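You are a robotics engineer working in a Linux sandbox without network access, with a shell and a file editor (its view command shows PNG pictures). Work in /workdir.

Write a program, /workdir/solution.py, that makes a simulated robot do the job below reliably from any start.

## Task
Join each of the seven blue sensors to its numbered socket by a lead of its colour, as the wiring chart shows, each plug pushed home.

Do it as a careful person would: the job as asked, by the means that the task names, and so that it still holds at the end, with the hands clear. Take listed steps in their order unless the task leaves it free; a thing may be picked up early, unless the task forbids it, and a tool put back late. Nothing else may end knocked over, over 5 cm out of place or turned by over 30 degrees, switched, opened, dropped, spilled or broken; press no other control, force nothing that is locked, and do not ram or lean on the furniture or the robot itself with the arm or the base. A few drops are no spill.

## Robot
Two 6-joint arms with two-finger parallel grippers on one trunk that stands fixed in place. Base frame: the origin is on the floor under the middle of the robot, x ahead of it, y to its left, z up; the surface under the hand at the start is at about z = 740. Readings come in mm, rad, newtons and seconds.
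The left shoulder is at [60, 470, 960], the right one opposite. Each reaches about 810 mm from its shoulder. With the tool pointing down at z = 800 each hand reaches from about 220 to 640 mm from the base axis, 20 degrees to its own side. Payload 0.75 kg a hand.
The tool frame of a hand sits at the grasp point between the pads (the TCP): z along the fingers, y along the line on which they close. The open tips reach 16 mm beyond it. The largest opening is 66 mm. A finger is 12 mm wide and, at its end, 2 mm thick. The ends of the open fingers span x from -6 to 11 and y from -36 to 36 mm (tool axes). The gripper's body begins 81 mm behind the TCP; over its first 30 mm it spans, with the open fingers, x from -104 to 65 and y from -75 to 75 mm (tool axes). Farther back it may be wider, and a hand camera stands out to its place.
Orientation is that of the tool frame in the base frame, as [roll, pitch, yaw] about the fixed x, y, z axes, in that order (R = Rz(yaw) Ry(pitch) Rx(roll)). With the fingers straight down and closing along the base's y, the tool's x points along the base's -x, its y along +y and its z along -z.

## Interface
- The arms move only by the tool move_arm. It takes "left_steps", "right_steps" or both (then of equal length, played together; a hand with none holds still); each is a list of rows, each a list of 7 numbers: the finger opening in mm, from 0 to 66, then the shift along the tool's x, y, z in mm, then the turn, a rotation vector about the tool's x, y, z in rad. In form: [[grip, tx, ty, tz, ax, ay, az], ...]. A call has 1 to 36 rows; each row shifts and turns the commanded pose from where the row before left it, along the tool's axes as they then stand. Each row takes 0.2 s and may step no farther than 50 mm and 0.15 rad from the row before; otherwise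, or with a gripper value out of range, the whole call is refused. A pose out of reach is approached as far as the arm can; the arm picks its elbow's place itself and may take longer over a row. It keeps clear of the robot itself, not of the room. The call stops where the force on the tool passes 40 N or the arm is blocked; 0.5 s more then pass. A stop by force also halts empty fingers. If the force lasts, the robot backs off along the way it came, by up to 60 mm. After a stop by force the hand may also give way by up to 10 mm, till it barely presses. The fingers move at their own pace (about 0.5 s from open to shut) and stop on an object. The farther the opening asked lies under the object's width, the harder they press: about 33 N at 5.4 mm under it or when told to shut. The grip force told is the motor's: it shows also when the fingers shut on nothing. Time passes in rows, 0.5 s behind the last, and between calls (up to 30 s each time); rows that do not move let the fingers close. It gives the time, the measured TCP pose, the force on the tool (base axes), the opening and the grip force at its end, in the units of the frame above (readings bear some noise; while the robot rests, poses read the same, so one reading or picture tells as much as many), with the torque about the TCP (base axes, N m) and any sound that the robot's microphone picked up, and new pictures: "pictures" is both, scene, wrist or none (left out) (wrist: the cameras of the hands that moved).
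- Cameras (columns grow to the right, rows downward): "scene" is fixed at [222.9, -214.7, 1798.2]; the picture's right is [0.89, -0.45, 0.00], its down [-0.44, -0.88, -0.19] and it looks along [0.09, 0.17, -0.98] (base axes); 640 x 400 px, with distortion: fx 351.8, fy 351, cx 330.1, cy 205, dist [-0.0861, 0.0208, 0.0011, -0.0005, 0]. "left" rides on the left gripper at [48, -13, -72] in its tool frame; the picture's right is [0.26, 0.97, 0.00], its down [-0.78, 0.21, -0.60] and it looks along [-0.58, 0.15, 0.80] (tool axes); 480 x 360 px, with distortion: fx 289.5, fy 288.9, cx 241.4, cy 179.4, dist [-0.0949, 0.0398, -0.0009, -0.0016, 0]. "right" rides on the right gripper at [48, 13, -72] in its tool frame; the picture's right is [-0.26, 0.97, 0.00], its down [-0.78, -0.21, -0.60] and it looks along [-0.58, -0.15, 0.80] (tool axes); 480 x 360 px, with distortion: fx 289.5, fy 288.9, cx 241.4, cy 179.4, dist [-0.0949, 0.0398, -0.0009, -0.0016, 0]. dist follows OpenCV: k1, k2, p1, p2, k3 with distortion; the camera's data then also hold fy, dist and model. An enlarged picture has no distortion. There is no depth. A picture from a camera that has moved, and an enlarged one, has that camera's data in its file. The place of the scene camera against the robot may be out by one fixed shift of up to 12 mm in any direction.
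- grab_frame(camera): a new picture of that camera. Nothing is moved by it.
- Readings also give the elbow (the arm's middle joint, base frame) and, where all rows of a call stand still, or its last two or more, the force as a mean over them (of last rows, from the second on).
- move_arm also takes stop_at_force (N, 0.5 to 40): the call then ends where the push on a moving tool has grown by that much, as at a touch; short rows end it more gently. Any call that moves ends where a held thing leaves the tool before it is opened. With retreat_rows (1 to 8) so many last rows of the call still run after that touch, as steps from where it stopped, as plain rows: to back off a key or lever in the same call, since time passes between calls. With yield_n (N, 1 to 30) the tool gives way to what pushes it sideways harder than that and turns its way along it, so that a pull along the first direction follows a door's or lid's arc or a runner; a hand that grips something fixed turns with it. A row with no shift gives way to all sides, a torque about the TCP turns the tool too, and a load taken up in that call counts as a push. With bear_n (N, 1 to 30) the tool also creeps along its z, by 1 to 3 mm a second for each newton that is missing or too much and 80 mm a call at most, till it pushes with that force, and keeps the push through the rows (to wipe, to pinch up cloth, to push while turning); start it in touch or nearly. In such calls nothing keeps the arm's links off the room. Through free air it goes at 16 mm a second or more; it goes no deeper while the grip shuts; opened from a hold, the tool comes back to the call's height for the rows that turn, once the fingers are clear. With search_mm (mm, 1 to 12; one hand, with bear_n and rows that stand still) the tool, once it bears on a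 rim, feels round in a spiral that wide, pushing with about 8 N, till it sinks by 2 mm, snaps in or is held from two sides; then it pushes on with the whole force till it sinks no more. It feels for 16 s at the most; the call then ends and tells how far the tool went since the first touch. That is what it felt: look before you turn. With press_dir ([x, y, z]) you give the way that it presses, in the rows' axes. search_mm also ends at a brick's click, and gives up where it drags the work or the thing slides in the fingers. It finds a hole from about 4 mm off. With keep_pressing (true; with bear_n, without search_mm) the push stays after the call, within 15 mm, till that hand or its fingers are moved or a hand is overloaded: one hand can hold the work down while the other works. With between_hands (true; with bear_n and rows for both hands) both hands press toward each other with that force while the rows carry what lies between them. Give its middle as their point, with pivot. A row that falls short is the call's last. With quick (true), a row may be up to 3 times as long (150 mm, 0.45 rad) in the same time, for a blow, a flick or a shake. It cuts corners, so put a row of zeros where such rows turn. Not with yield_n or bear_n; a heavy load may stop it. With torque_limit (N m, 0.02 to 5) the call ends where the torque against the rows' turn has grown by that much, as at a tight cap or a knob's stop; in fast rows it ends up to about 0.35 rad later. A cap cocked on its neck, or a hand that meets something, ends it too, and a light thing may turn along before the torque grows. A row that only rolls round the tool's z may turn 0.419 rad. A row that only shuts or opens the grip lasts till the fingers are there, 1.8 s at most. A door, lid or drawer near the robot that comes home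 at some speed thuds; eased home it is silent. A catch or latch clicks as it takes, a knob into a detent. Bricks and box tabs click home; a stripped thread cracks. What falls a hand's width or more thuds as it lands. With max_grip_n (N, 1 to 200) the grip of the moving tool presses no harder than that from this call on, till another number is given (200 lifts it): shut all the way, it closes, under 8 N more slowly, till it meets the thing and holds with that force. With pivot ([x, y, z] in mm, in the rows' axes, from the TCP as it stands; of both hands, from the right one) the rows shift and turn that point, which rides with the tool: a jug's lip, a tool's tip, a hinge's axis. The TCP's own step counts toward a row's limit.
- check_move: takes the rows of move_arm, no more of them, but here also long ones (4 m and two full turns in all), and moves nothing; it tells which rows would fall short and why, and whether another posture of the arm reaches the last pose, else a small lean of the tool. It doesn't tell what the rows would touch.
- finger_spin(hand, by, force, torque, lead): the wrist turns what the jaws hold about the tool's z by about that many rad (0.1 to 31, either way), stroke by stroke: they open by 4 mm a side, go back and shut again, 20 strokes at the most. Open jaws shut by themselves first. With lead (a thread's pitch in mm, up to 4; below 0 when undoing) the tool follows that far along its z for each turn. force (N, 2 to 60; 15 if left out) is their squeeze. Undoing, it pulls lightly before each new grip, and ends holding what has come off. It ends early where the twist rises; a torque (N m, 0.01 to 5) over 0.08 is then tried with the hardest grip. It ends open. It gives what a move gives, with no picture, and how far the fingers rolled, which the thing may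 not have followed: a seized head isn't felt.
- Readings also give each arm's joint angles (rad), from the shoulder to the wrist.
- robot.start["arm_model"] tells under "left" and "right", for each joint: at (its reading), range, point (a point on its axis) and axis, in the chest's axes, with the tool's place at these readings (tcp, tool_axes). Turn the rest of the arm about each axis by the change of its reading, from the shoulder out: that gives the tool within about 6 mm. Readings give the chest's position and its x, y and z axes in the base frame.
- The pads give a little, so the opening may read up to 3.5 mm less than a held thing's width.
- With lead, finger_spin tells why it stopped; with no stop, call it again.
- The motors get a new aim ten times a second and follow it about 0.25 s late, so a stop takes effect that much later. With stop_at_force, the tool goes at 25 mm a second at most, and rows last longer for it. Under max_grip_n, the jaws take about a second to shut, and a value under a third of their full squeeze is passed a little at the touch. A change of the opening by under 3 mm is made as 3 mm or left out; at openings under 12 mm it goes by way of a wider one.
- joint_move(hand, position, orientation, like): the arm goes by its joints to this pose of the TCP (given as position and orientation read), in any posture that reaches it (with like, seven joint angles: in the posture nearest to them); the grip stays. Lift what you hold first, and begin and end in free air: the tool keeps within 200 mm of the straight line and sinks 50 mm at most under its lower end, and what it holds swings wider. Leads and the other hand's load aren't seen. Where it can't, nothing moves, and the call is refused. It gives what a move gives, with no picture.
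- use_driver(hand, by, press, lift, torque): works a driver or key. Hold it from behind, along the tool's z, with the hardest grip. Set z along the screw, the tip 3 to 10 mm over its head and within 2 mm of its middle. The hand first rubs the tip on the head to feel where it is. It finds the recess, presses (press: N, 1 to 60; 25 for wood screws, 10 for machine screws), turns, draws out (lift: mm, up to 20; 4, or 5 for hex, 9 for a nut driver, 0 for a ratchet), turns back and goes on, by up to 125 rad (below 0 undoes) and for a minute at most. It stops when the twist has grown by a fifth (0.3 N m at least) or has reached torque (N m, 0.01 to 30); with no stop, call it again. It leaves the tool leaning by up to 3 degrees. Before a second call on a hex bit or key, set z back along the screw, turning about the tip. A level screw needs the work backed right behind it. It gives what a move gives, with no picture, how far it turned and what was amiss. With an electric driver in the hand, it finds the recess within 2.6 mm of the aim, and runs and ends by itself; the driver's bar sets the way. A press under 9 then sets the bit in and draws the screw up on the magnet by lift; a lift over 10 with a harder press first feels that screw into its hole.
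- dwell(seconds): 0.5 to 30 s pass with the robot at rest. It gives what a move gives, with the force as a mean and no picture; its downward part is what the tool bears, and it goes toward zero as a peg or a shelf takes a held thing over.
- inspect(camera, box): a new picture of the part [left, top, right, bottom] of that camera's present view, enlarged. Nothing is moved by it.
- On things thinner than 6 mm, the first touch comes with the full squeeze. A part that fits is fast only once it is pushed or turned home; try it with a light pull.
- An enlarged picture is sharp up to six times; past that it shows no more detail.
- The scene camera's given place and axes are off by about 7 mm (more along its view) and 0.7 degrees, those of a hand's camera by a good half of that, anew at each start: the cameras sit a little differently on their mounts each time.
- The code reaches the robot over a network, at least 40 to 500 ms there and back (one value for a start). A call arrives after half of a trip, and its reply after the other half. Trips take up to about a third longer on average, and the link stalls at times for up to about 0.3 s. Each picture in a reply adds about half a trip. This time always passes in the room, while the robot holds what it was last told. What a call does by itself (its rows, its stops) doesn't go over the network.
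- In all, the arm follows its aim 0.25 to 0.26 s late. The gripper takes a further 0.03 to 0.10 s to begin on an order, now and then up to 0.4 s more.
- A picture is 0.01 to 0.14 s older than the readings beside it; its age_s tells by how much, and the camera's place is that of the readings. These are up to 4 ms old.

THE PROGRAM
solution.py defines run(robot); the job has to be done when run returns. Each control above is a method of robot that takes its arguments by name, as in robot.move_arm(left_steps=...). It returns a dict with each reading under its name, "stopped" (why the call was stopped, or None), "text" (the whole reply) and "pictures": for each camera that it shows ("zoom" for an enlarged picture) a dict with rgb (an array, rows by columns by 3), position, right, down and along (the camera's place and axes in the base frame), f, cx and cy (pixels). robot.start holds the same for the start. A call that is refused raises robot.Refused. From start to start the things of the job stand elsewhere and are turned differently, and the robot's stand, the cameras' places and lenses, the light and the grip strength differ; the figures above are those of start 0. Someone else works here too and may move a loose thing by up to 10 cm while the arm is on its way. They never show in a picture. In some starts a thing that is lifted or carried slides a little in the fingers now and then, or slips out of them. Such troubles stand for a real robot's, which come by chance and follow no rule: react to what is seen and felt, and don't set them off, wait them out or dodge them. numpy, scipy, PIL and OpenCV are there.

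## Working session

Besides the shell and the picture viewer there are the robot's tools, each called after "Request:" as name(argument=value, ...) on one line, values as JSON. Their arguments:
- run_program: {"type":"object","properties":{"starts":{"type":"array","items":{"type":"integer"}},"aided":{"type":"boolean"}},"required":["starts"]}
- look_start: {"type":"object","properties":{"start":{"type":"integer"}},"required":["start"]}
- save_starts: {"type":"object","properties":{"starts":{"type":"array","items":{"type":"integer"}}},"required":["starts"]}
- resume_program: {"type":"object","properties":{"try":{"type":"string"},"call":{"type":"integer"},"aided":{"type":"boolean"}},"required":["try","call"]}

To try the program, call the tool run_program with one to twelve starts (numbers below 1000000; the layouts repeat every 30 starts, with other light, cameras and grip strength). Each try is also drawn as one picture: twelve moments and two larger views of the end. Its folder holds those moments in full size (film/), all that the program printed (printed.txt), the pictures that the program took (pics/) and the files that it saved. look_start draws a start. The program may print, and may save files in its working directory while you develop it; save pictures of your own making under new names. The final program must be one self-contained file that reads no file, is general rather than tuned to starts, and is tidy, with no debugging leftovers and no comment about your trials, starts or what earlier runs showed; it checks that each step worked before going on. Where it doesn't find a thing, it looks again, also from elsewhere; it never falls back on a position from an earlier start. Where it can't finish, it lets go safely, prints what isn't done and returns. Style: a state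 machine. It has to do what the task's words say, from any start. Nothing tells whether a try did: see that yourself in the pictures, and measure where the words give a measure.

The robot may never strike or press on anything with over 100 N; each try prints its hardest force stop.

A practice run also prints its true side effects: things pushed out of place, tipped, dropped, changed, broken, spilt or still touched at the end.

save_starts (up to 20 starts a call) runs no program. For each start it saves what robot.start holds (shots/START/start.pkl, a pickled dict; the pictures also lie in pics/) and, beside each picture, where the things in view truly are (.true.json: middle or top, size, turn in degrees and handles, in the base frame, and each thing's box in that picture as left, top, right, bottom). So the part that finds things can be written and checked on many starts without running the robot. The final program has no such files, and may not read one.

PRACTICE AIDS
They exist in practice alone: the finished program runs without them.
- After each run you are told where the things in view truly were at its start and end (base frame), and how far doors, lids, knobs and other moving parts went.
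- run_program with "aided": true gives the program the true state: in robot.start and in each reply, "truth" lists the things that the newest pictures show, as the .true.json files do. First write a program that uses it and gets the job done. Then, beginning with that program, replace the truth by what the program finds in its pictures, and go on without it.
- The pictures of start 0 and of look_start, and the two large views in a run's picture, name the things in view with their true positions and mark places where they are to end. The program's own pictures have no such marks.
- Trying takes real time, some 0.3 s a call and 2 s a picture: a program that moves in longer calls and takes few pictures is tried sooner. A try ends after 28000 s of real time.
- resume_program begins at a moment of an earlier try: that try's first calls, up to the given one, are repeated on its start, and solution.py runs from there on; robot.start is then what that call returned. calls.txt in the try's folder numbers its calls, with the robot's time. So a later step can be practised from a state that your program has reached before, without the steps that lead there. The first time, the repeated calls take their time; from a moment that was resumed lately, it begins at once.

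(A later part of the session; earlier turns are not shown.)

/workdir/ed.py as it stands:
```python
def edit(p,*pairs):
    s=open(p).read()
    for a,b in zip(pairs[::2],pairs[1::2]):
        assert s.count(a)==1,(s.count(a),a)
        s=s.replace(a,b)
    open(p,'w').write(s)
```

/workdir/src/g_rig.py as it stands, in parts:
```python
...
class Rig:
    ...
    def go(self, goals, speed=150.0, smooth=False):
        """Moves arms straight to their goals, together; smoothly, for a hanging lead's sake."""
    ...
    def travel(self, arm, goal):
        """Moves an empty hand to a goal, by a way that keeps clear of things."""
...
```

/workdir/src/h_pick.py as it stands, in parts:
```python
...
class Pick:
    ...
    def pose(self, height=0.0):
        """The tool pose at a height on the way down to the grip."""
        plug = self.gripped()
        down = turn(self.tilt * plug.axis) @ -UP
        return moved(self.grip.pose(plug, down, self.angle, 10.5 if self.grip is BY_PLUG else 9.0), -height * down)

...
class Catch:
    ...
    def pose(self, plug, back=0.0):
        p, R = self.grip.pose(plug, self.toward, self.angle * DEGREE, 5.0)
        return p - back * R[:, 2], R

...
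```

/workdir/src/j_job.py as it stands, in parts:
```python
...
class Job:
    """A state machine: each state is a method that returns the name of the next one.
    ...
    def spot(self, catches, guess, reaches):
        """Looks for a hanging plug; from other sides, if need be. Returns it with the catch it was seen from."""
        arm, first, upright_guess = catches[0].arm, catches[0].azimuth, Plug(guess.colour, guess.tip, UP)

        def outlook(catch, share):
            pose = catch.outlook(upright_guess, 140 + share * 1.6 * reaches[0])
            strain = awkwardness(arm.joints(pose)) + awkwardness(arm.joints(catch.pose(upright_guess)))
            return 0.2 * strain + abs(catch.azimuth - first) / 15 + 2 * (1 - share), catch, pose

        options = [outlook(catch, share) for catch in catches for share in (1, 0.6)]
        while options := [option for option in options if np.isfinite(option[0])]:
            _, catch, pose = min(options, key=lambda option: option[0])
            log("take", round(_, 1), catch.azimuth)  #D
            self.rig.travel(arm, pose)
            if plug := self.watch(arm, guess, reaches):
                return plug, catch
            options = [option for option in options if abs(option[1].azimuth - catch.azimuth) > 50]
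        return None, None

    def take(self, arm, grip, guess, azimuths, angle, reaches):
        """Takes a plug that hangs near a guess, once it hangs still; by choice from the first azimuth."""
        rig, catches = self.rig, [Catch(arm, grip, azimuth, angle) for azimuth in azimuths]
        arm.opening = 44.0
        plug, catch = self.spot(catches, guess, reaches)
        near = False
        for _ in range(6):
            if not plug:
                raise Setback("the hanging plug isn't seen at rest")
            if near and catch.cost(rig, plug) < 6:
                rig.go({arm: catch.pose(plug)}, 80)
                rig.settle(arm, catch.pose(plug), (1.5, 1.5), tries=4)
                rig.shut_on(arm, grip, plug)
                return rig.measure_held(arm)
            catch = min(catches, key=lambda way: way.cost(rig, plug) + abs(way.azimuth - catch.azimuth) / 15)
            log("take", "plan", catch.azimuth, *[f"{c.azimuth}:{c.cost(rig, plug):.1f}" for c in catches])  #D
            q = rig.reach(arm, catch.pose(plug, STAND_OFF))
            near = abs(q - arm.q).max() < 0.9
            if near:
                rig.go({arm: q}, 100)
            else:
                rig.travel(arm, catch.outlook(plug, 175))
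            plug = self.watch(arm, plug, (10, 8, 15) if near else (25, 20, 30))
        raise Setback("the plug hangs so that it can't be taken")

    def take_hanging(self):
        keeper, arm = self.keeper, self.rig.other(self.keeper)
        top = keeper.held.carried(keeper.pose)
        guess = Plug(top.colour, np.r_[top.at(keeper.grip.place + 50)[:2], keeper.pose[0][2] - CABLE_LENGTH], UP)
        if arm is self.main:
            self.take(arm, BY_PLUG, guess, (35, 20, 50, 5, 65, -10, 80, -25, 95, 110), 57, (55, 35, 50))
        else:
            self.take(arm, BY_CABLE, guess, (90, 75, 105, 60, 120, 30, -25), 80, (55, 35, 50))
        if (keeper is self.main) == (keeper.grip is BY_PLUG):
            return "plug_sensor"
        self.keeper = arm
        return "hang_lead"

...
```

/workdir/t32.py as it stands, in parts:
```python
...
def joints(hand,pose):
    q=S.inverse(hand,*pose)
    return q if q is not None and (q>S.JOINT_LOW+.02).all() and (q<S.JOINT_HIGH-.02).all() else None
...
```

Request:
run_program(starts=[411,381,441,471,501,531,561,365,395,425,455,485])

```text
start 411: the program ran to its end; ended at 1526 s after 814 calls; force stops 0; side effects: none; picture: runs/073_start411/film.png
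truly, at the start (base frame, mm): yellow sensor lead middle [272.0, 403.0, 744.0]; yellow plug middle [213.0, 306.0, 747.0], turned -18.0 degrees; yellow plug middle [259.0, 284.0, 748.0], turned 35.0 degrees; yellow sensor lead middle [321.0, -313.0, 743.0]; yellow plug middle [275.0, -207.0, 747.0], turned -167.0 degrees; yellow plug middle [313.0, -197.0, 747.0], turned 15.0 degrees; orange sensor lead middle [280.0, 276.0, 745.0]; orange plug middle [231.0, 176.0, 747.0], turned 16.0 degrees; orange plug middle [268.0, 192.0, 747.0], turned -156.0 degrees; black sensor lead middle [395.0, -312.0, 743.0]; black plug middle [391.0, -195.0, 747.0], turned 172.0 degrees; black plug middle [431.0, -201.0, 747.0], turned -7.0 degrees; orange sensor lead middle [323.0, 375.0, 745.0]; orange plug middle [361.0, 271.0, 747.0], turned 33.0 degrees; orange plug middle [402.0, 284.0, 747.0], turned 35.0 degrees; black sensor lead middle [426.0, 382.0, 743.0]
truly, at the end (base frame, mm): yellow sensor lead middle [457.0, 88.0, 863.0]; yellow plug middle [485.0, 182.0, 811.0], turned -86.0 degrees; yellow plug middle [369.0, 94.0, 797.0], turned -64.0 degrees; yellow sensor lead middle [406.0, -94.0, 891.0]; yellow plug middle [369.0, -38.0, 797.0], turned -75.0 degrees; yellow plug middle [485.0, -82.0, 811.0], turned 85.0 degrees; orange sensor lead middle [421.0, 3.0, 871.0]; orange plug middle [369.0, -82.0, 797.0], turned 88.0 degrees; orange plug middle [485.0, 6.0, 811.0], turned 160.0 degrees; black sensor lead middle [435.0, 106.0, 910.0]; black plug middle [485.0, 50.0, 811.0], turned 23.0 degrees; black plug middle [369.0, 138.0, 797.0], turned 113.0 degrees; orange sensor lead middle [478.0, 31.0, 850.0]; orange plug middle [370.0, 6.0, 797.0], turned 93.0 degrees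; orange plug middle [485.0, 95.0, 811.0], turned -100.0 degrees; black sensor lead middle [434.0, 30.0, 906.0]
plug_socket: the plug has turned so in the fingers that the hand has no room
done [3, 2, 1, 0, 4, 5, 6] t1526#814 1694

start 381: the program ran to its end; ended at 1719 s after 816 calls; force stops 0; side effects: none; picture: runs/073_start381/film.png
truly, at the start (base frame, mm): yellow sensor lead middle [273.0, 403.0, 744.0]; yellow plug middle [213.0, 306.0, 747.0], turned -18.0 degrees; yellow plug middle [260.0, 284.0, 748.0], turned 35.0 degrees; yellow sensor lead middle [321.0, -313.0, 743.0]; yellow plug middle [274.0, -207.0, 747.0], turned -167.0 degrees; yellow plug middle [313.0, -197.0, 747.0], turned 15.0 degrees; orange sensor lead middle [280.0, 276.0, 745.0]; orange plug middle [231.0, 176.0, 747.0], turned 16.0 degrees; orange plug middle [268.0, 192.0, 747.0], turned -156.0 degrees; black sensor lead middle [395.0, -312.0, 743.0]; black plug middle [391.0, -196.0, 747.0], turned 172.0 degrees; black plug middle [430.0, -201.0, 747.0], turned -7.0 degrees; orange sensor lead middle [323.0, 375.0, 745.0]; orange plug middle [361.0, 271.0, 747.0], turned 33.0 degrees; orange plug middle [402.0, 284.0, 747.0], turned 35.0 degrees; black sensor lead middle [426.0, 382.0, 743.0]
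truly, at the end (base frame, mm): yellow sensor lead middle [412.0, 150.0, 901.0]; yellow plug middle [369.0, 94.0, 797.0], turned 105.0 degrees; yellow plug middle [485.0, 183.0, 811.0], turned -75.0 degrees; yellow sensor lead middle [404.0, -98.0, 886.0]; yellow plug middle [369.0, -38.0, 797.0], turned -90.0 degrees; yellow plug middle [485.0, -83.0, 811.0], turned 83.0 degrees; orange sensor lead middle [448.0, 19.0, 890.0]; orange plug middle [369.0, 6.0, 797.0], turned 11.0 degrees; orange plug middle [485.0, 94.0, 811.0], turned -100.0 degrees; black sensor lead middle [430.0, 100.0, 912.0]; black plug middle [485.0, 51.0, 811.0], turned 21.0 degrees; black plug middle [369.0, 138.0, 797.0], turned 119.0 degrees; orange sensor lead middle [428.0, -44.0, 911.0]; orange plug middle [485.0, 6.0, 811.0], turned -24.0 degrees; orange plug middle [370.0, -82.0, 797.0], turned -123.0 degrees; black sensor lead middle [441.0, 28.0, 905.0]
done [3, 2, 1, 0, 4, 5, 6] t1718#816 1748

start 441: the program ran to its end; ended at 1460 s after 787 calls; force stops 0; side effects: none; picture: runs/073_start441/film.png
truly, at the start (base frame, mm): yellow sensor lead middle [273.0, 403.0, 744.0]; yellow plug middle [213.0, 306.0, 747.0], turned -18.0 degrees; yellow plug middle [260.0, 284.0, 748.0], turned 35.0 degrees; yellow sensor lead middle [321.0, -313.0, 743.0]; yellow plug middle [274.0, -207.0, 747.0], turned -167.0 degrees; yellow plug middle [313.0, -197.0, 747.0], turned 15.0 degrees; orange sensor lead middle [280.0, 276.0, 745.0]; orange plug middle [231.0, 176.0, 747.0], turned 16.0 degrees; orange plug middle [268.0, 192.0, 747.0], turned -156.0 degrees; black sensor lead middle [395.0, -312.0, 743.0]; black plug middle [391.0, -196.0, 747.0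], turned 172.0 degrees; black plug middle [430.0, -201.0, 747.0], turned -7.0 degrees; orange sensor lead middle [323.0, 375.0, 745.0]; orange plug middle [361.0, 271.0, 747.0], turned 33.0 degrees; orange plug middle [402.0, 284.0, 747.0], turned 35.0 degrees; black sensor lead middle [426.0, 382.0, 743.0]
truly, at the end (base frame, mm): yellow sensor lead middle [431.0, 121.0, 906.0]; yellow plug middle [485.0, 182.0, 811.0], turned -83.0 degrees; yellow plug middle [369.0, 94.0, 797.0], turned -68.0 degrees; yellow sensor lead middle [404.0, -97.0, 889.0]; yellow plug middle [369.0, -38.0, 797.0], turned -89.0 degrees; yellow plug middle [485.0, -83.0, 811.0], turned 85.0 degrees; orange sensor lead middle [443.0, -31.0, 898.0]; orange plug middle [369.0, -82.0, 797.0], turned 51.0 degrees; orange plug middle [485.0, 6.0, 811.0], turned 146.0 degrees; black sensor lead middle [426.0, 87.0, 910.0]; black plug middle [485.0, 50.0, 811.0], turned 23.0 degrees; black plug middle [369.0, 138.0, 797.0], turned 112.0 degrees; orange sensor lead middle [442.0, 24.0, 902.0]; orange plug middle [369.0, 6.0, 797.0], turned 104.0 degrees; orange plug middle [485.0, 94.0, 811.0], turned -99.0 degrees; black sensor lead middle [441.0, 28.0, 904.0]
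done [3, 2, 1, 0, 4, 5, 6] t1459#787 1653

start 471: the program ran to its end; ended at 1742 s after 806 calls; force stops 0; side effects: none; picture: runs/073_start471/film.png
truly, at the start (base frame, mm): yellow sensor lead middle [273.0, 403.0, 744.0]; yellow plug middle [213.0, 306.0, 747.0], turned -18.0 degrees; yellow plug middle [260.0, 284.0, 748.0], turned 35.0 degrees; yellow sensor lead middle [321.0, -313.0, 743.0]; yellow plug middle [274.0, -207.0, 747.0], turned -167.0 degrees; yellow plug middle [313.0, -197.0, 747.0], turned 15.0 degrees; orange sensor lead middle [280.0, 276.0, 745.0]; orange plug middle [231.0, 176.0, 747.0], turned 16.0 degrees; orange plug middle [268.0, 192.0, 747.0], turned -156.0 degrees; black sensor lead middle [395.0, -312.0, 743.0]; black plug middle [391.0, -196.0, 747.0], turned 172.0 degrees; black plug middle [430.0, -201.0, 747.0], turned -7.0 degrees; orange sensor lead middle [323.0, 375.0, 745.0]; orange plug middle [361.0, 271.0, 747.0], turned 33.0 degrees; orange plug middle [402.0, 284.0, 747.0], turned 35.0 degrees; black sensor lead middle [426.0, 382.0, 743.0]
truly, at the end (base frame, mm): yellow sensor lead middle [457.0, 92.0, 876.0]; yellow plug middle [485.0, 182.0, 811.0], turned -76.0 degrees; yellow plug middle [369.0, 94.0, 797.0], turned -71.0 degrees; yellow sensor lead middle [443.0, -21.0, 899.0]; yellow plug middle [485.0, -83.0, 811.0], turned 85.0 degrees; yellow plug middle [370.0, -38.0, 797.0], turned 73.0 degrees; orange sensor lead middle [442.0, -15.0, 895.0]; orange plug middle [370.0, -82.0, 797.0], turned 94.0 degrees; orange plug middle [485.0, 6.0, 811.0], turned 155.0 degrees; black sensor lead middle [429.0, 98.0, 911.0]; black plug middle [485.0, 50.0, 811.0],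 turned 22.0 degrees; black plug middle [370.0, 138.0, 797.0], turned 108.0 degrees; orange sensor lead middle [446.0, 16.0, 895.0]; orange plug middle [369.0, 6.0, 797.0], turned 105.0 degrees; orange plug middle [485.0, 94.0, 811.0], turned -100.0 degrees; black sensor lead middle [440.0, 19.0, 906.0]
plug_socket: the plug has turned so in the fingers that the hand has no room
done [3, 2, 1, 0, 4, 5, 6] t1741#806 1792

start 501: the program ran to its end; ended at 1412 s after 800 calls; force stops 0; side effects: none; picture: runs/073_start501/film.png
truly, at the start (base frame, mm): yellow sensor lead middle [273.0, 403.0, 744.0]; yellow plug middle [213.0, 306.0, 747.0], turned -18.0 degrees; yellow plug middle [260.0, 284.0, 748.0], turned 35.0 degrees; yellow sensor lead middle [321.0, -313.0, 743.0]; yellow plug middle [274.0, -207.0, 747.0], turned -167.0 degrees; yellow plug middle [313.0, -197.0, 747.0], turned 15.0 degrees; orange sensor lead middle [280.0, 276.0, 745.0]; orange plug middle [231.0, 176.0, 747.0], turned 16.0 degrees; orange plug middle [268.0, 192.0, 747.0], turned -156.0 degrees; black sensor lead middle [395.0, -312.0, 743.0]; black plug middle [391.0, -196.0, 747.0], turned 172.0 degrees; black plug middle [430.0, -201.0, 747.0], turned -7.0 degrees; orange sensor lead middle [323.0, 375.0, 745.0]; orange plug middle [361.0, 271.0, 747.0], turned 33.0 degrees; orange plug middle [402.0, 284.0, 747.0], turned 35.0 degrees; black sensor lead middle [426.0, 382.0, 743.0]
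truly, at the end (base frame, mm): yellow sensor lead middle [406.0, -84.0, 903.0]; yellow plug middle [485.0, -82.0, 811.0], turned 167.0 degrees; yellow plug middle [369.0, -38.0, 797.0], turned -70.0 degrees; yellow sensor lead middle [430.0, 141.0, 911.0]; yellow plug middle [485.0, 182.0, 811.0], turned 53.0 degrees; yellow plug middle [369.0, 94.0, 797.0], turned 109.0 degrees; orange sensor lead middle [448.0, -44.0, 839.0]; orange plug middle [485.0, 5.0, 811.0], turned -152.0 degrees; orange plug middle [371.0, -81.0, 797.0], turned 54.0 degrees; black sensor lead middle [436.0, 107.0, 910.0]; black plug middle [485.0, 50.0, 811.0], turned 23.0 degrees; black plug middle [369.0, 138.0, 797.0], turned 117.0 degrees; orange sensor lead middle [473.0, 24.0, 843.0]; orange plug middle [485.0, 94.0, 811.0], turned -100.0 degrees; orange plug middle [370.0, 6.0, 797.0], turned -70.0 degrees; black sensor lead middle [436.0, 16.0, 907.0]
done [3, 2, 1, 0, 4, 5, 6] t1412#800 1690

start 531: the program ran to its end; ended at 1469 s after 812 calls; force stops 0; side effects: none; picture: runs/073_start531/film.png
truly, at the start (base frame, mm): yellow sensor lead middle [273.0, 403.0, 744.0]; yellow plug middle [213.0, 306.0, 747.0], turned -18.0 degrees; yellow plug middle [260.0, 284.0, 748.0], turned 35.0 degrees; yellow sensor lead middle [321.0, -313.0, 743.0]; yellow plug middle [274.0, -207.0, 747.0], turned -167.0 degrees; yellow plug middle [313.0, -197.0, 747.0], turned 15.0 degrees; orange sensor lead middle [280.0, 276.0, 745.0]; orange plug middle [231.0, 176.0, 747.0], turned 16.0 degrees; orange plug middle [268.0, 192.0, 747.0], turned -156.0 degrees; black sensor lead middle [395.0, -312.0, 743.0]; black plug middle [391.0, -196.0, 747.0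], turned 172.0 degrees; black plug middle [430.0, -201.0, 747.0], turned -7.0 degrees; orange sensor lead middle [323.0, 375.0, 745.0]; orange plug middle [361.0, 271.0, 747.0], turned 33.0 degrees; orange plug middle [402.0, 284.0, 747.0], turned 35.0 degrees; black sensor lead middle [426.0, 382.0, 743.0]
truly, at the end (base frame, mm): yellow sensor lead middle [416.0, 100.0, 857.0]; yellow plug middle [485.0, 138.0, 811.0], turned -84.0 degrees; yellow plug middle [369.0, 182.0, 797.0], turned -80.0 degrees; yellow sensor lead middle [444.0, -16.0, 893.0]; yellow plug middle [485.0, -83.0, 811.0], turned 71.0 degrees; yellow plug middle [369.0, -38.0, 797.0], turned 66.0 degrees; orange sensor lead middle [443.0, -19.0, 896.0]; orange plug middle [369.0, -82.0, 797.0], turned 95.0 degrees; orange plug middle [485.0, 6.0, 811.0], turned 147.0 degrees; black sensor lead middle [436.0, 114.0, 909.0]; black plug middle [485.0, 50.0, 811.0], turned 52.0 degrees; black plug middle [369.0, 138.0, 797.0], turned 106.0 degrees; orange sensor lead middle [441.0, 23.0, 901.0]; orange plug middle [369.0, 6.0, 797.0], turned 112.0 degrees; orange plug middle [485.0, 94.0, 811.0], turned -103.0 degrees; black sensor lead middle [441.0, 28.0, 904.0]
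done [3, 2, 1, 0, 4, 5, 6] t1468#812 1676

start 561: the program ran to its end; ended at 1432 s after 846 calls; force stops 0; side effects: none; picture: runs/073_start561/film.png
truly, at the start (base frame, mm): yellow sensor lead middle [273.0, 403.0, 744.0]; yellow plug middle [213.0, 306.0, 747.0], turned -18.0 degrees; yellow plug middle [260.0, 284.0, 748.0], turned 35.0 degrees; yellow sensor lead middle [321.0, -313.0, 743.0]; yellow plug middle [274.0, -207.0, 747.0], turned -167.0 degrees; yellow plug middle [313.0, -197.0, 747.0], turned 15.0 degrees; orange sensor lead middle [280.0, 276.0, 745.0]; orange plug middle [231.0, 176.0, 747.0], turned 16.0 degrees; orange plug middle [268.0, 192.0, 747.0], turned -156.0 degrees; black sensor lead middle [395.0, -312.0, 743.0]; black plug middle [391.0, -196.0, 747.0], turned 172.0 degrees; black plug middle [430.0, -201.0, 747.0], turned -7.0 degrees; orange sensor lead middle [323.0, 375.0, 745.0]; orange plug middle [361.0, 271.0, 747.0], turned 33.0 degrees; orange plug middle [402.0, 284.0, 747.0], turned 35.0 degrees; black sensor lead middle [426.0, 382.0, 743.0]
truly, at the end (base frame, mm): yellow sensor lead middle [450.0, 96.0, 885.0]; yellow plug middle [485.0, 182.0, 811.0], turned -82.0 degrees; yellow plug middle [369.0, 94.0, 797.0], turned -79.0 degrees; yellow sensor lead middle [440.0, -29.0, 903.0]; yellow plug middle [485.0, -83.0, 811.0], turned 84.0 degrees; yellow plug middle [369.0, -38.0, 797.0], turned 50.0 degrees; orange sensor lead middle [433.0, -75.0, 826.0]; orange plug middle [485.0, 6.0, 811.0], turned -180.0 degrees; orange plug middle [369.0, -82.0, 797.0], turned -34.0 degrees; black sensor lead middle [414.0, 56.0, 880.0]; black plug middle [485.0, 50.0, 811.0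], turned 29.0 degrees; black plug middle [370.0, 138.0, 797.0], turned 136.0 degrees; orange sensor lead middle [433.0, 26.0, 905.0]; orange plug middle [369.0, 6.0, 797.0], turned 107.0 degrees; orange plug middle [485.0, 94.0, 811.0], turned -102.0 degrees; black sensor lead middle [426.0, 12.0, 911.0]
take_hanging: the right arm can't reach there
take_hanging: the right arm can't reach there
done [3, 2, 1, 0, 4, 5, 6] t1432#846 1691

start 365: the program ran to its end; ended at 1446 s after 773 calls; force stops 0; side effects: none; picture: runs/073_start365/film.png
truly, at the start (base frame, mm): yellow sensor lead middle [268.0, 257.0, 743.0]; yellow plug middle [252.0, 142.0, 747.0], turned -9.0 degrees; yellow plug middle [292.0, 143.0, 747.0], turned -165.0 degrees; yellow sensor lead middle [319.0, -331.0, 745.0]; yellow plug middle [295.0, -219.0, 747.0], turned 19.0 degrees; orange sensor lead middle [288.0, 154.0, 747.0]; orange plug middle [233.0, 62.0, 747.0], turned 18.0 degrees; orange plug middle [271.0, 75.0, 747.0], turned -161.0 degrees; black sensor lead middle [345.0, -428.0, 743.0]; black plug middle [322.0, -314.0, 747.0], turned -179.0 degrees; black plug middle [362.0, -312.0, 747.0], turned 4.0 degrees; orange sensor lead middle [441.0, 249.0, 743.0]; orange plug middle [407.0, 138.0, 747.0], turned -8.0 degrees; orange plug middle [447.0, 133.0, 747.0], turned 174.0 degrees; black sensor lead middle [538.0, 224.0, 743.0]; black plug middle [499.0, 115.0, 747.0], turned -11.0 degrees
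truly, at the end (base frame, mm): yellow sensor lead middle [421.0, -229.0, 909.0]; yellow plug middle [485.0, -232.0, 811.0], turned -54.0 degrees; yellow plug middle [369.0, -188.0, 797.0], turned -102.0 degrees; yellow sensor lead middle [437.0, -22.0, 910.0]; yellow plug middle [369.0, -56.0, 797.0], turned -79.0 degrees; yellow plug middle [485.0, 32.0, 811.0], turned -131.0 degrees; orange sensor lead middle [446.0, -161.0, 889.0]; orange plug middle [369.0, -232.0, 797.0], turned 101.0 degrees; orange plug middle [485.0, -144.0, 811.0], turned 139.0 degrees; black sensor lead middle [451.0, -108.0, 895.0]; black plug middle [485.0, -189.0, 811.0], turned 71.0 degrees; black plug middle [369.0, -100.0, 797.0], turned 74.0 degrees; orange sensor lead middle [434.0, -125.0, 906.0]; orange plug middle [485.0, -56.0, 811.0], turned -34.0 degrees; orange plug middle [369.0, -144.0, 797.0], turned -131.0 degrees; black sensor lead middle [438.0, -38.0, 906.0]
done [2, 3, 1, 0, 4, 5, 6] t1445#773 1663

start 395: the program ran to its end; ended at 1482 s after 756 calls; force stops 0; side effects: none; picture: runs/073_start395/film.png
truly, at the start (base frame, mm): yellow sensor lead middle [268.0, 257.0, 743.0]; yellow plug middle [252.0, 142.0, 747.0], turned -9.0 degrees; yellow plug middle [292.0, 143.0, 747.0], turned -165.0 degrees; yellow sensor lead middle [319.0, -331.0, 745.0]; yellow plug middle [257.0, -232.0, 747.0], turned -161.0 degrees; yellow plug middle [295.0, -219.0, 747.0], turned 19.0 degrees; orange sensor lead middle [288.0, 154.0, 747.0]; orange plug middle [233.0, 62.0, 747.0], turned 18.0 degrees; orange plug middle [271.0, 75.0, 747.0], turned -161.0 degrees; black sensor lead middle [345.0, -428.0, 743.0]; black plug middle [322.0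, -314.0, 747.0], turned -179.0 degrees; black plug middle [362.0, -312.0, 747.0], turned 4.0 degrees; orange sensor lead middle [441.0, 249.0, 743.0]; orange plug middle [407.0, 138.0, 747.0], turned -8.0 degrees; orange plug middle [447.0, 133.0, 747.0], turned 174.0 degrees; black sensor lead middle [538.0, 224.0, 743.0]
truly, at the end (base frame, mm): yellow sensor lead middle [426.0, -212.0, 912.0]; yellow plug middle [485.0, -232.0, 811.0], turned -49.0 degrees; yellow plug middle [369.0, -188.0, 797.0], turned -105.0 degrees; yellow sensor lead middle [448.0, 63.0, 875.0]; yellow plug middle [485.0, -12.0, 811.0], turned 81.0 degrees; yellow plug middle [369.0, 31.0, 797.0], turned 77.0 degrees; orange sensor lead middle [449.0, -163.0, 891.0]; orange plug middle [369.0, -232.0, 797.0], turned 105.0 degrees; orange plug middle [485.0, -144.0, 811.0], turned 132.0 degrees; black sensor lead middle [451.0, -109.0, 896.0]; black plug middle [485.0, -188.0, 811.0], turned 86.0 degrees; black plug middle [369.0, -100.0, 797.0], turned 63.0 degrees; orange sensor lead middle [437.0, -115.0, 908.0]; orange plug middle [369.0, -144.0, 797.0], turned 79.0 degrees; orange plug middle [485.0, -56.0, 811.0], turned 133.0 degrees; black sensor lead middle [442.0, -31.0, 902.0]
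done [0, 1, 2, 3, 4, 5, 6] t1482#756 1613

start 425: the program ran to its end; ended at 1754 s after 940 calls; force stops 0; side effects: none; picture: runs/073_start425/film.png
truly, at the start (base frame, mm): yellow sensor lead middle [268.0, 257.0, 743.0]; yellow plug middle [252.0, 142.0, 747.0], turned -9.0 degrees; yellow plug middle [292.0, 143.0, 747.0], turned -165.0 degrees; yellow sensor lead middle [319.0, -331.0, 745.0]; yellow plug middle [257.0, -232.0, 747.0], turned -161.0 degrees; yellow plug middle [295.0, -219.0, 747.0], turned 19.0 degrees; orange sensor lead middle [288.0, 154.0, 747.0]; orange plug middle [233.0, 62.0, 747.0], turned 18.0 degrees; orange plug middle [271.0, 75.0, 747.0], turned -161.0 degrees; black sensor lead middle [345.0, -428.0, 743.0]; black plug middle [322.0, -314.0, 747.0], turned -179.0 degrees; black plug middle [362.0, -312.0, 747.0], turned 4.0 degrees; orange sensor lead middle [441.0, 249.0, 743.0]; orange plug middle [407.0, 138.0, 747.0], turned -8.0 degrees; orange plug middle [447.0, 133.0, 747.0], turned 174.0 degrees; black sensor lead middle [538.0, 224.0, 743.0]
truly, at the end (base frame, mm): yellow sensor lead middle [417.0, -237.0, 907.0]; yellow plug middle [485.0, -232.0, 811.0], turned -75.0 degrees; yellow plug middle [369.0, -188.0, 797.0], turned -106.0 degrees; yellow sensor lead middle [436.0, 18.0, 911.0]; yellow plug middle [369.0, 32.0, 797.0], turned -105.0 degrees; yellow plug middle [485.0, -12.0, 811.0], turned -133.0 degrees; orange sensor lead middle [449.0, -165.0, 892.0]; orange plug middle [369.0, -232.0, 797.0], turned 102.0 degrees; orange plug middle [485.0, -145.0, 811.0], turned 132.0 degrees; black sensor lead middle [451.0, -111.0, 897.0]; black plug middle [485.0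, -188.0, 811.0], turned 84.0 degrees; black plug middle [369.0, -100.0, 797.0], turned 64.0 degrees; orange sensor lead middle [432.0, -111.0, 910.0]; orange plug middle [369.0, -144.0, 797.0], turned 74.0 degrees; orange plug middle [485.0, -56.0, 811.0], turned 132.0 degrees; black sensor lead middle [440.0, -37.0, 906.0]
hang_lead: the arm was stopped (stopped in row 14 (right hand): the held thing left the tool; the commanded pose is now the measured one)
plug_socket: the plug has turned so in the fingers that the hand has no room
plug_socket: the arm was stopped (out of reach)
pick_up: the arm was stopped (stopped in row 5 (right hand): the held thing left the tool; the commanded pose is now the measured one)
pick_up: the arm was stopped (stopped in row 4 (right hand): the held thing left the tool; the commanded pose is now the measured one)
done [2, 3, 1, 4, 5, 6, 0] t1753#940 1919

start 455: the program ran to its end; ended at 1524 s after 753 calls; force stops 0; side effects: none; picture: runs/073_start455/film.png
truly, at the start (base frame, mm): yellow sensor lead middle [268.0, 257.0, 743.0]; yellow plug middle [252.0, 142.0, 747.0], turned -9.0 degrees; yellow plug middle [292.0, 144.0, 747.0], turned -165.0 degrees; yellow sensor lead middle [319.0, -331.0, 745.0]; yellow plug middle [257.0, -232.0, 747.0], turned -161.0 degrees; yellow plug middle [295.0, -219.0, 747.0], turned 19.0 degrees; orange sensor lead middle [288.0, 154.0, 747.0]; orange plug middle [233.0, 62.0, 747.0], turned 18.0 degrees; orange plug middle [271.0, 75.0, 747.0], turned -161.0 degrees; black sensor lead middle [345.0, -427.0, 743.0]; black plug middle [322.0, -313.0, 747.0], turned -179.0 degrees; black plug middle [362.0, -312.0, 747.0], turned 4.0 degrees; orange sensor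 lead middle [441.0, 249.0, 743.0]; orange plug middle [407.0, 138.0, 747.0], turned -8.0 degrees; orange plug middle [446.0, 133.0, 747.0], turned 174.0 degrees; black sensor lead middle [538.0, 224.0, 743.0]
truly, at the end (base frame, mm): yellow sensor lead middle [421.0, -224.0, 910.0]; yellow plug middle [485.0, -232.0, 811.0], turned -52.0 degrees; yellow plug middle [369.0, -188.0, 797.0], turned -106.0 degrees; yellow sensor lead middle [449.0, 65.0, 871.0]; yellow plug middle [485.0, -12.0, 811.0], turned 71.0 degrees; yellow plug middle [369.0, 32.0, 797.0], turned 101.0 degrees; orange sensor lead middle [448.0, -163.0, 890.0]; orange plug middle [369.0, -231.0, 797.0], turned 102.0 degrees; orange plug middle [485.0, -144.0, 811.0], turned 134.0 degrees; black sensor lead middle [452.0, -109.0, 896.0]; black plug middle [485.0, -188.0, 811.0], turned 85.0 degrees; black plug middle [370.0, -100.0, 797.0], turned 73.0 degrees; orange sensor lead middle [435.0, -112.0, 909.0]; orange plug middle [369.0, -144.0, 797.0], turned 87.0 degrees; orange plug middle [485.0, -56.0, 811.0], turned 134.0 degrees; black sensor lead middle [440.0, -32.0, 903.0]
done [0, 1, 2, 3, 4, 5, 6] t1523#753 1677

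start 485: the program ran to its end; ended at 1783 s after 824 calls; force stops 0; side effects: none; picture: runs/073_start485/film.png
truly, at the start (base frame, mm): yellow sensor lead middle [268.0, 257.0, 743.0]; yellow plug middle [252.0, 142.0, 747.0], turned -9.0 degrees; yellow plug middle [292.0, 143.0, 747.0], turned -165.0 degrees; yellow sensor lead middle [319.0, -331.0, 745.0]; yellow plug middle [257.0, -232.0, 747.0], turned -161.0 degrees; yellow plug middle [295.0, -219.0, 747.0], turned 19.0 degrees; orange sensor lead middle [288.0, 154.0, 747.0]; orange plug middle [233.0, 62.0, 747.0], turned 18.0 degrees; orange plug middle [271.0, 75.0, 747.0], turned -161.0 degrees; black sensor lead middle [345.0, -428.0, 743.0]; black plug middle [322.0, -314.0, 747.0], turned -179.0 degrees; black plug middle [362.0, -312.0, 747.0], turned 4.0 degrees; orange sensor lead middle [441.0, 249.0, 743.0]; orange plug middle [407.0, 138.0, 747.0], turned -8.0 degrees; orange plug middle [447.0, 133.0, 747.0], turned 174.0 degrees; black sensor lead middle [538.0, 224.0, 743.0]
truly, at the end (base frame, mm): yellow sensor lead middle [423.0, -216.0, 912.0]; yellow plug middle [485.0, -232.0, 811.0], turned -40.0 degrees; yellow plug middle [369.0, -188.0, 797.0], turned -128.0 degrees; yellow sensor lead middle [452.0, 63.0, 875.0]; yellow plug middle [485.0, -12.0, 811.0], turned 72.0 degrees; yellow plug middle [370.0, 32.0, 797.0], turned 73.0 degrees; orange sensor lead middle [445.0, -159.0, 890.0]; orange plug middle [369.0, -232.0, 797.0], turned 97.0 degrees; orange plug middle [485.0, -144.0, 811.0], turned 135.0 degrees; black sensor lead middle [407.0, -81.0, 863.0]; black plug middle [370.0, -12.0, 797.0], turned -102.0 degrees; black plug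 middle [485.0, -100.0, 811.0], turned 93.0 degrees; orange sensor lead middle [423.0, -96.0, 898.0]; orange plug middle [369.0, -144.0, 797.0], turned 85.0 degrees; orange plug middle [485.0, -56.0, 811.0], turned 133.0 degrees; black sensor lead middle [424.0, -126.0, 908.0]
plug_socket: the plug has turned so in the fingers that the hand has no room
done [0, 1, 2, 3, 4, 5, 6] t1782#824 1803
```

```bash
cd /workdir && ./sm2 073; for s in 411 381 441 471 501 531 561 365 395 425 455 485; do echo $s $(grep -E "^take " runs/073_start$s/log.txt | awk '{if($2=="plan") printf "p%s ", $3; else printf "L%s ", $3}'); done
```

```text
073/365: s2 18,18, s3 18,18, s1 18,18, s0(c5) 18,18, s4(c5) 18,18, s5 18,18, s6 18,2p18,
073/381: s3(c24) 18,18, s2(c19) 18,18, s1 18,18, s0(c4) 18,18, s4 18,2p18, s5 18,2p18, s6 18,18,
073/395: s0 18,18, s1(c4) 18,18, s2 18,18, s3 18,18, s4(c7) 18,18, s5 18,18, s6 18,18,
073/411: s3(c37) 18,18, s2(c24) 18,18, s1 18,18, s0 18,18, s4 18,
   !plug_socket#534 the plug has turned so in the finger BACK 18, s5 18,18, s6 18,2p18,
073/425: s0 
   !hang_lead#59 the arm was stopped   s2 18,18, s3 18,18, s1(c5) 18,18, s4(c5) 18,
   !plug_socket#483 the plug has turned so in the finger BACK 18,{t1032#539 move_arm None ["right hand out of reach, approached as far a} 
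   !plug_socket#518 the arm was stopped   s5 
   !pick_up#552 the arm was stopped   s5 18,18, s6 18,18, s0(c7) 
   !pick_up#789 the arm was stopped   s0 18,18,
073/441: s3(c24) 18,18, s2(c24) 18,18, s1 2p18,18, s0(c4) 18,18, s4(c5) 18,18, s5 18,18, s6 2p18,18,
073/455: s0 18,18, s1(c4) 18,18, s2 18,18, s3 18,18, s4(c5) 18,18, s5 18,18, s6 18,18,
073/471: s3(c37) 18,18, s2(c36) 18,18, s1 18,18, s0(c6) 18,
   !plug_socket#425 the plug has turned so in the finger BACK 18, s4(c4) 18,18, s5 18,18, s6 18,18,
073/485: s0 18,18, s1 18,18, s2 18,18, s3 18,18, s4(c5) 18,
   !plug_socket#532 the plug has turned so in the finger BACK 18, s5 18,18, s6 18,18,
073/501: s3(c37) 18,18, s2(c36) 18,18, s1 18,18, s0 18,18, s4(c8) 18,18, s5 18,18, s6(c13) 18,18,
073/531: s3(c23) 18,18, s2(c24) 18,18, s1 18,18, s0 18,18, s4(c4) 18,18, s5 2p18,18, s6 2p18,18,
073/561: s3(c37) 18,2p18, s2(c36) 18,18, s1 18,18, s0 18,18, s4 
   !take_hanging#504 the right arm can't reach there  
   !take_hanging#513 the right arm can't reach there  LAY  s4 18,18, s5 18,2p18, s6 18,18,
411 L35 p35 L20 p20 L90 p90 L20 p20 L35 p35 L20 p20 L90 p90 L20 p20 L35 p35 L20 p20 L20 p20 L35 p35 L20 p20 L90 p90 L20 p20
381 L35 p35 L20 p20 L90 p90 L20 p20 L35 p35 L20 p20 L90 p90 L20 p20 L35 p35 L20 p20 L35 p35 L20 p20 L90 p90 L20 p20
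441 L35 p35 L20 p20 L90 p90 L20 p20 L35 p35 L20 p20 L90 p90 L20 p20 L35 p35 L20 p20 L35 p35 L20 p20 L90 p90 L20 p20
471 L35 p35 L20 p20 L90 p90 L20 p20 L35 p35 L20 p20 L90 p90 L20 p20 L20 p20 L35 p35 L20 p20 L35 p35 L20 p20 L90 p90 L20 p20
501 L35 p35 L20 p20 L90 p90 L20 p20 L35 p35 L20 p20 L35 p35 L20 p20 L35 p35 p35 L20 p20 L35 p35 L20 p20 L35 p35 L90 p90 L20 p20
531 L35 p35 L20 p20 L90 p90 L20 p20 L90 p90 L20 p20 L35 p35 L20 p20 L35 p35 L20 p20 L35 p35 L20 p20 L90 p90 L20 p20
561 L35 p35 L20 p20 L90 p90 L20 p20 L35 p35 L20 p20 L90 p90 L20 p20 L35 p-10 L35 p-10 L35 p35 L20 p20 L35 p35 L20 p20 L90 p90 L20 p20
365 L35 p35 L20 p20 L35 p35 L20 p20 L35 p35 L20 p20 L35 p35 L20 p20 L35 p35 L20 p20 L90 p90 L20 p20 L35 p35 L20 p20
395 L35 p35 L20 p20 L90 p90 L20 p20 L35 p35 L20 p20 L35 p35 L20 p20 L35 p35 L20 p20 L90 p90 L20 p20 L35 p35 L20 p20
425 L35 p35 L20 p20 L35 p35 L20 p20 L35 p35 L20 p20 L35 p35 L20 p20 L20 p20 L90 p90 L20 p20 L35 p35 L20 p20 L35 p35 L90 p90 p90 L20 p20
455 L35 p35 L20 p20 L90 p90 L20 p20 L35 p35 L20 p20 L35 p35 L20 p20 L35 p35 L20 p20 L90 p90 L20 p20 L35 p35 L20 p20
485 L35 p35 L20 p20 L90 p90 L20 p20 L35 p35 L20 p20 L90 p90 L20 p20 L35 p35 L20 p20 L20 p20 L35 p35 L90 p90 p90 L20 p20 L35 p35 L20 p20
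```

```bash
cd /workdir && grep -n -B22 -A3 "SETBACK" runs/073_start561/log.txt | grep -v cand | cut -c1-190 | head -60
```

```text
402-== choose_lead t796#475
403-leads b2 o2 y2
404-survey 3.8 s085 y0.89 o0.88 o0.88 y0.87 b0.87 b0.86 b0.58 b0.52 y0.49 y0.42 b0.38 b0.36 o0.36 o0.34
405-CHOSE 4 right 3.8 0.8  left 31.0 orange [282.6 161.6 747.2] [55.0 -15.0 0.00] 34 34
406-== pick_up t805#485
408-   p086
409-down [1.6 -1.27 1.05]
410-shut left 13.2 [25.9 1.00 28.3] [-0.82 0.01 -0.57]
412-   p087
413-held left 13.2 [26.4 -0.06 29.4] [-0.84 0.00 -0.55] 0.87
414-== hang_lead t838#500
415-== take_hanging t860#504
416-take 0.0 35
418-   p088
419-watch t868#507 [266.0 -28.3 937.1] [0.29 0.54 0.79] 0.8 [-63.9 -27.7 -331.5]
421-   p089
422-watch t869#509 [266.1 -28.2 937.0] [0.29 0.53 0.79] 0.79 [-63.8 -27.7 -331.4]
423-take plan -10 35:12.9 20:6.1 50:18.6 5:1.3 65:19.9 -10:0.3 80:16.3 -25:inf 95:9.6 110:3.5
424:SETBACK the right arm can't reach there | l [330.0 -1.00 1268.0] 13.2 r [176.0 -86.0 977.0] 44.2
425-   p092
426-== recover t869#512
427-== hang_lead t869#512
428-== take_hanging t875#513
429-take 0.0 35
431-   p093
432-watch t876#515 [266.3 -28.2 937.0] [0.29 0.53 0.79] 0.81 [-63.8 -29.1 -330.2]
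434-   p094
435-watch t877#517 [266.2 -28.3 937.1] [0.30 0.54 0.79] 0.78 [-64.0 -29.2 -330.6]
436-take plan -10 35:13.7 20:6.6 50:19.5 5:1.5 65:20.9 -10:0.4 80:16.9 -25:inf 95:10.0 110:3.6
437:SETBACK the right arm can't reach there | l [330.0 1.00 1268.0] 13.2 r [176.0 -83.0 975.0] 44.2
438-   p097
439-== recover t877#520
440-== lay_down t877#520
```

```bash
cd /workdir && grep -n -B26 -A8 "out of reach, app" runs/073_start425/log.txt | grep -v cand | cut -c1-260; sed -n 60,225p src/i_hole.py
```

```text
431-watch t989#511 [284.0 -150.3 973.9] [-0.06 -0.15 0.99] 0.87 [2.1 0.39 -32.1]
433-   p093
434-watch t990#513 [284.1 -150.3 973.9] [-0.06 -0.16 0.99] 0.88 [2.1 0.46 -32.0]
435-shut right 13.3 [26.6 0.63 23.6] [-0.82 -0.00 -0.57]
437-   p094
438-held right 13.3 [24.8 0.48 27.2] [-0.82 -0.01 -0.58] 0.86
439-== plug_socket t996#518
441-   p095
442-held right 13.0 [26.5 0.35 24.3] [-0.88 -0.00 -0.47] 0.75
443-  room 21 21
444-sight right 94 [-0.09 -0.16 0.02 0.01 -0.02 0.03]
445-sight right 83 [0.18 -0.38 -0.02 0.03 0.03 0.05]
447-   p096
448-held right 13.0 [26.4 0.29 24.5] [-0.88 -0.00 -0.47] 0.75
449-  room 20 20
450-  peck 6 [0.00 0.00 0.00] [0.86 -0.22 -2.4]
451-    push 5 3.4 [0.46 0.08] [0.21 -0.12] 
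452-    push 10 5.8 [0.72 -0.14] [0.77 -0.37] 
453-    push 14 7.3 [0.51 -0.48] [0.68 -0.69] 
454-    push 17 11.7 [-0.15 -0.17] [0.75 -0.06] heard: snap
455-    push 18 11.8 [-0.36 0.02] [-0.22 0.06] heard: snap
456-SEATED 6 right orange [0.31 -0.30 -11.3]
457:NOTE t1032#539 move_arm None ["right hand out of reach, approached as far as the arm can: row 5 (row 5: the arm would meet the robot's body; short by 10.0 mm and 0.035 rad)"]
458-SETBACK the arm was stopped (out of reach) | l [-144.0 237.0 1084.0] 27.7 r [283.0 -239.0 842.0] 28.1
459-   p098
460-== recover t1032#541
461-== choose_lead t1036#543
462-leads b2 y2 y2
463-survey 0.0 s099 y0.92 b0.90 b0.88 y0.87 y0.87 y0.85 o0.54 b0.52 b0.52 b0.45 o0.42 o0.40 b0.40 b0.35 b0.33
464-CHOSE 5 right 0.0 0.0  right 31.0 black [361.7 -301.6 747.2] [55.0 0.00 0.00] 30 57
465-== pick_up t1046#552

    def run_up(self, back):
        """As much of a low run-up to the hole as there is room for."""
        while back > 20:
            q = self.arm.joints(self.over(14, back))
            if q is not None and self.rig.clearance(self.arm, q) > 4:
                break
            back -= 10
        return back

    def insert(self):
        """Pecks lightly at the hole with the held plug till it enters, and then pushes it home. Each
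        touch may shift the plug in the fingers, so it is measured anew for each peck. Finished leads
        lean over the sensors: coming in low pushes them aside, and backing off low frees the hand."""
        arm = self.arm
        spots = lattice(np.zeros(3), np.eye(3)[:2], (3.5, 3.5), (0.25, 0.25))
        near = np.linalg.norm(spots[:, None] - spots, axis=2) < 1.2
        chances = 1 / (1 + (spots ** 2).sum(1) / 2) ** 2.5
        hindered = self.hole >= 7
        run_ups = itertools.cycle((130, 70, 100, 35) if hindered else (70, 35, 100))
        wipes = itertools.cycle((180, 135, None))
        for attempt in range(12):
            back = self.run_up(next(run_ups)) if hindered else 15
            if attempt:
                self.hover(32, 15)
                self.hover(40, min(back, 70))
            if hindered or not attempt:
                self.hover(130, back)
            arm.held.score = min(0.8 * arm.held.score, 0.5)
            self.check_held()
            if hindered:
                log("  sweep", back)  #D
                self.hover(14, back)
                self.hover(11, -5, 60)
            target = spots[(near @ chances).argmax()]
            landed = self.peck(target)
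            log("  peck", self.hole, target, landed)  #D
            hindered = landed[2] > 1 or np.linalg.norm((landed - target)[:2]) > 2.5 or attempt % 4 == 3
            covered = 2 < landed[2] < 6
            if landed[2] < 2.5 and np.hypot(*landed[:2]) < 3.5:
                if not self.enters():
                    chances *= 1 - 0.6 * (np.linalg.norm((spots - landed)[:, :2], axis=1) < 1.2)
                elif self.push_home():
                    log("SEATED", self.hole, arm.hand, arm.held.colour, self.miss() @ rot(2, self.azimuth))  #D
                    return
                else:
                    hindered = covered = True
                self.pull_out()
            snap(self.rig, arm, "fail")  #D
            if covered and (slant := next(wipes)):
                self.wipe(self.azimuth + arm.side * slant * DEGREE)
                hindered = False
        raise Setback("the plug doesn't go home")

    def wipe(self, azimuth):
        """Draws the plug's tip past the hole and well beyond, to push aside a cable that lies on it."""
        way, beside = heading(azimuth), 5 * heading(azimuth + np.pi / 2)
        self.hover(22)
        self.check_held()
        for along, height in ((-12, 15), (-12, 0), (12, 0), (36, 3), (30, 30)):
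            self.rig.go({self.arm: moved(self.over(height, TIP_BIAS), beside + along * way)}, 40)
            log("  wipe", way, self.miss())  #D
            if along > 14: snap(self.rig, self.arm, "fail")  #D

    def peck(self, target):
        """Tries the way down in the air first, and then lets the tip down on a spot near the hole.
        Returns where it has landed."""
        rig, arm = self.rig, self.arm
        self.hover(22)
        self.aim()
        self.hover(12, TIP_BIAS, 50)
        told = moved(arm.told, -4 * UP)
        rig.peck(arm, told)
        self.aim()
        self.check_held()
        told, rig.heard = moved(told, target - self.miss() - 3.5 * UP), ""
        rig.peck(arm, told)
        landed = self.miss()
        self.touching, self.middle = moved(told, (3.5 - landed[2]) * UP), (target + landed) / 2
        return landed

    def bear(self, force, advance):
        """Pushes the plug with a force, expecting it to go so much deeper, and keeps the grip over the
        hole's middle, lest the plug jam. The elbow is left out of that: it sticks in so small a move."""
        arm = self.arm
        self.rig.press(arm, moved(self.touching, -min(self.depth + advance, 10.5) * UP), -force * UP)
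        drift, tilt = (self.miss(31.0) - self.middle)[:2], np.cross(arm.held.carried(arm.pose).axis, UP)
        J, weights = jacobian(arm.hand, arm.q) * [1, 1, 0, 1, 1, 1], np.array([1, 1, 1, 25, 25, 8])
        change = np.linalg.lstsq(J * weights[:, None], np.r_[-drift, 0, tilt] * weights, rcond=None)[0]
        self.touching = nudged(self.touching, 0.8 * J @ change)
        log("    push", force, round(self.depth, 1), drift, np.degrees(arm.held.carried(arm.pose).axis[:2]), self.rig.heard)  #D

    def ease(self):
        self.rig.press(self.arm, moved(self.touching, -self.depth * UP), 2 * UP)

    def enters(self):
        """Whether the tip sinks into the hole under a light push."""
        for force, least in ((5, 1.6), (10, 4.2)):
            self.bear(force, 2.0)
            if self.depth < least:
                return False
        return True

    def push_home(self):
        """Pushes harder and harder till the plug snaps in. One that sticks is gripped anew."""
        for attempt in range(2):
            for force in (5, 10, 14, 17, 20, 23)[0 if attempt else 2:]:
                self.bear(force, 0.8)
                if "snap" in self.rig.heard:
                    break
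            else:
                self.ease()
            if "snap" in self.rig.heard:
                self.bear(18, 0.0)
                self.ease()
                return True
            snap(self.rig, self.arm, "fail")  #D
            self.grip_standing(self.arm.held.colour, min(self.depth, DETENT))
        return False

    def standing(self, colour, depth):
        """A plug that stands in the hole, and the tool pose that grips it."""
        plug = Plug(colour, self.place - depth * UP - TIP_BIAS * self.ahead, UP)
        return plug, BY_PLUG.pose(plug, self.ahead, 57 * DEGREE, 5.0)

    def grip_standing(self, colour, depth):
        rig, arm = self.rig, self.arm
        plug, pose = self.standing(colour, depth)
        rig.set_fingers(arm, 22)
        rig.go({arm: moved(pose, 6 * UP)}, 50)
        rig.go({arm: pose}, 50)
        rig.settle(arm, pose, (1.0, 1.2), tries=4)
        rig.shut_on(arm, BY_PLUG, plug, gently=True)
        sinking = np.linalg.solve(jacobian(arm.hand, arm.q), np.r_[-5 * UP, 0, 0, 0])
        self.touching = moved(forward(arm.hand, arm.led(arm.q, sinking)), depth * UP)
        self.middle = self.miss(31.0)

    def pull_out(self):
        """Pulls harder and harder till the plug is out: a plain lift would cant it in the hole."""
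        pops = self.rig.pops
        for force in (-8, -14, -20, -26, -32):
            if self.depth > 1.6:
                self.bear(force, -2.0)
        self.rig.pops = pops
        if self.depth > 1.6:
            raise Setback("the plug doesn't come out")

    def unplug(self, colour):
        """Takes a seated plug out of the hole. Returns False if there is none."""
        rig, arm = self.rig, self.arm
        pose = self.standing(colour, SEATED)[1]
        arm.opening = 8.0
        rig.travel(arm, moved(pose, 70 * UP - 120 * pose[1][:, 2]))
        rig.go({arm: moved(pose, -45 * pose[1][:, 2])}, 100)
        self.aim()
        try:
            self.grip_standing(colour, SEATED)
        except Setback:
            if arm.adrift:
                raise
            rig.let_go(arm, 110)
            return False
        self.pull_out()
        self.hover(100, 0, 60)
        rig.measure_held(arm)
        return True
```

```bash
cd /workdir && python3 - <<'E'
from ed import edit
edit('src/j_job.py','''            if near:
                rig.go({arm: q}, 100)
            else:
                rig.travel(arm, catch.outlook(plug, 175))
''','''            if not near:  # a large turn of the wrist is made farther from the plug
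                q = next((far for back in (95, 70) if (far := arm.joints(catch.pose(plug, back))) is not None), q)
            rig.go({arm: q}, 100)
''','abs(option[1].azimuth - catch.azimuth) > 50','abs(option[1].azimuth - catch.azimuth) > 40',
'(35, 20, 50, 5, 65, -10, 80, -25, 95, 110), 57','(35, 20, 50, 5, 65, -10, 80, 95, 110), 57',
'(90, 75, 105, 60, 120, 30, -25), 80','(90, 75, 105, 60, 120, 40, -10), 80')
E
cat > src/zz_test.py <<'E'

_plug_sensor=Job.plug_sensor
def _stop(self):
    r=_plug_sensor(self); return None
Job.plug_sensor=_stop
E
./mk 0 073_start561 504
```

```text
runs/073_start561/c0504_take_hanging.ck
2192 solution.py
```

Request:
resume_program(try="073_start561", call=504)

```text
start 561: the program ran to its end; ended at 962 s after 62 calls; force stops 0; side effects: io orange lead2 is still touched; picture: runs/074_start561/film.png
truly, at the start (base frame, mm): yellow sensor lead middle [273.0, 403.0, 744.0]; yellow plug middle [213.0, 306.0, 747.0], turned -18.0 degrees; yellow plug middle [260.0, 284.0, 748.0], turned 35.0 degrees; yellow sensor lead middle [321.0, -313.0, 743.0]; yellow plug middle [274.0, -207.0, 747.0], turned -167.0 degrees; yellow plug middle [313.0, -197.0, 747.0], turned 15.0 degrees; orange sensor lead middle [280.0, 276.0, 745.0]; orange plug middle [231.0, 176.0, 747.0], turned 16.0 degrees; orange plug middle [268.0, 192.0, 747.0], turned -156.0 degrees; black sensor lead middle [395.0, -312.0, 743.0]; black plug middle [391.0, -196.0, 747.0], turned 172.0 degrees; black plug middle [430.0, -201.0, 747.0], turned -7.0 degrees; orange sensor lead middle [323.0, 375.0, 745.0]; orange plug middle [361.0, 271.0, 747.0], turned 33.0 degrees; orange plug middle [402.0, 284.0, 747.0], turned 35.0 degrees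; black sensor lead middle [426.0, 382.0, 743.0]
truly, at the end (base frame, mm): yellow sensor lead middle [447.0, 99.0, 890.0]; yellow plug middle [485.0, 182.0, 811.0], turned -82.0 degrees; yellow plug middle [369.0, 94.0, 797.0], turned -79.0 degrees; yellow sensor lead middle [321.0, -313.0, 743.0]; yellow plug middle [274.0, -207.0, 747.0], turned -167.0 degrees; yellow plug middle [313.0, -197.0, 747.0], turned 15.0 degrees; orange sensor lead middle [418.0, 54.0, 953.0]; orange plug middle [485.0, 5.0, 811.0], turned 69.0 degrees; orange plug middle [343.0, 146.0, 937.0], turned -99.0 degrees; black sensor lead middle [414.0, 60.0, 887.0]; black plug middle [485.0, 50.0, 811.0], turned 29.0 degrees; black plug middle [370.0, 138.0, 797.0], turned 136.0 degrees; orange sensor lead middle [450.0, 36.0, 901.0]; orange plug middle [369.0, 6.0, 797.0], turned 107.0 degrees; orange plug middle [485.0, 94.0, 811.0], turned -102.0 degrees; black sensor lead middle [426.0, 382.0, 743.0]
done [3, 2, 1, 0] t962#566 103
```

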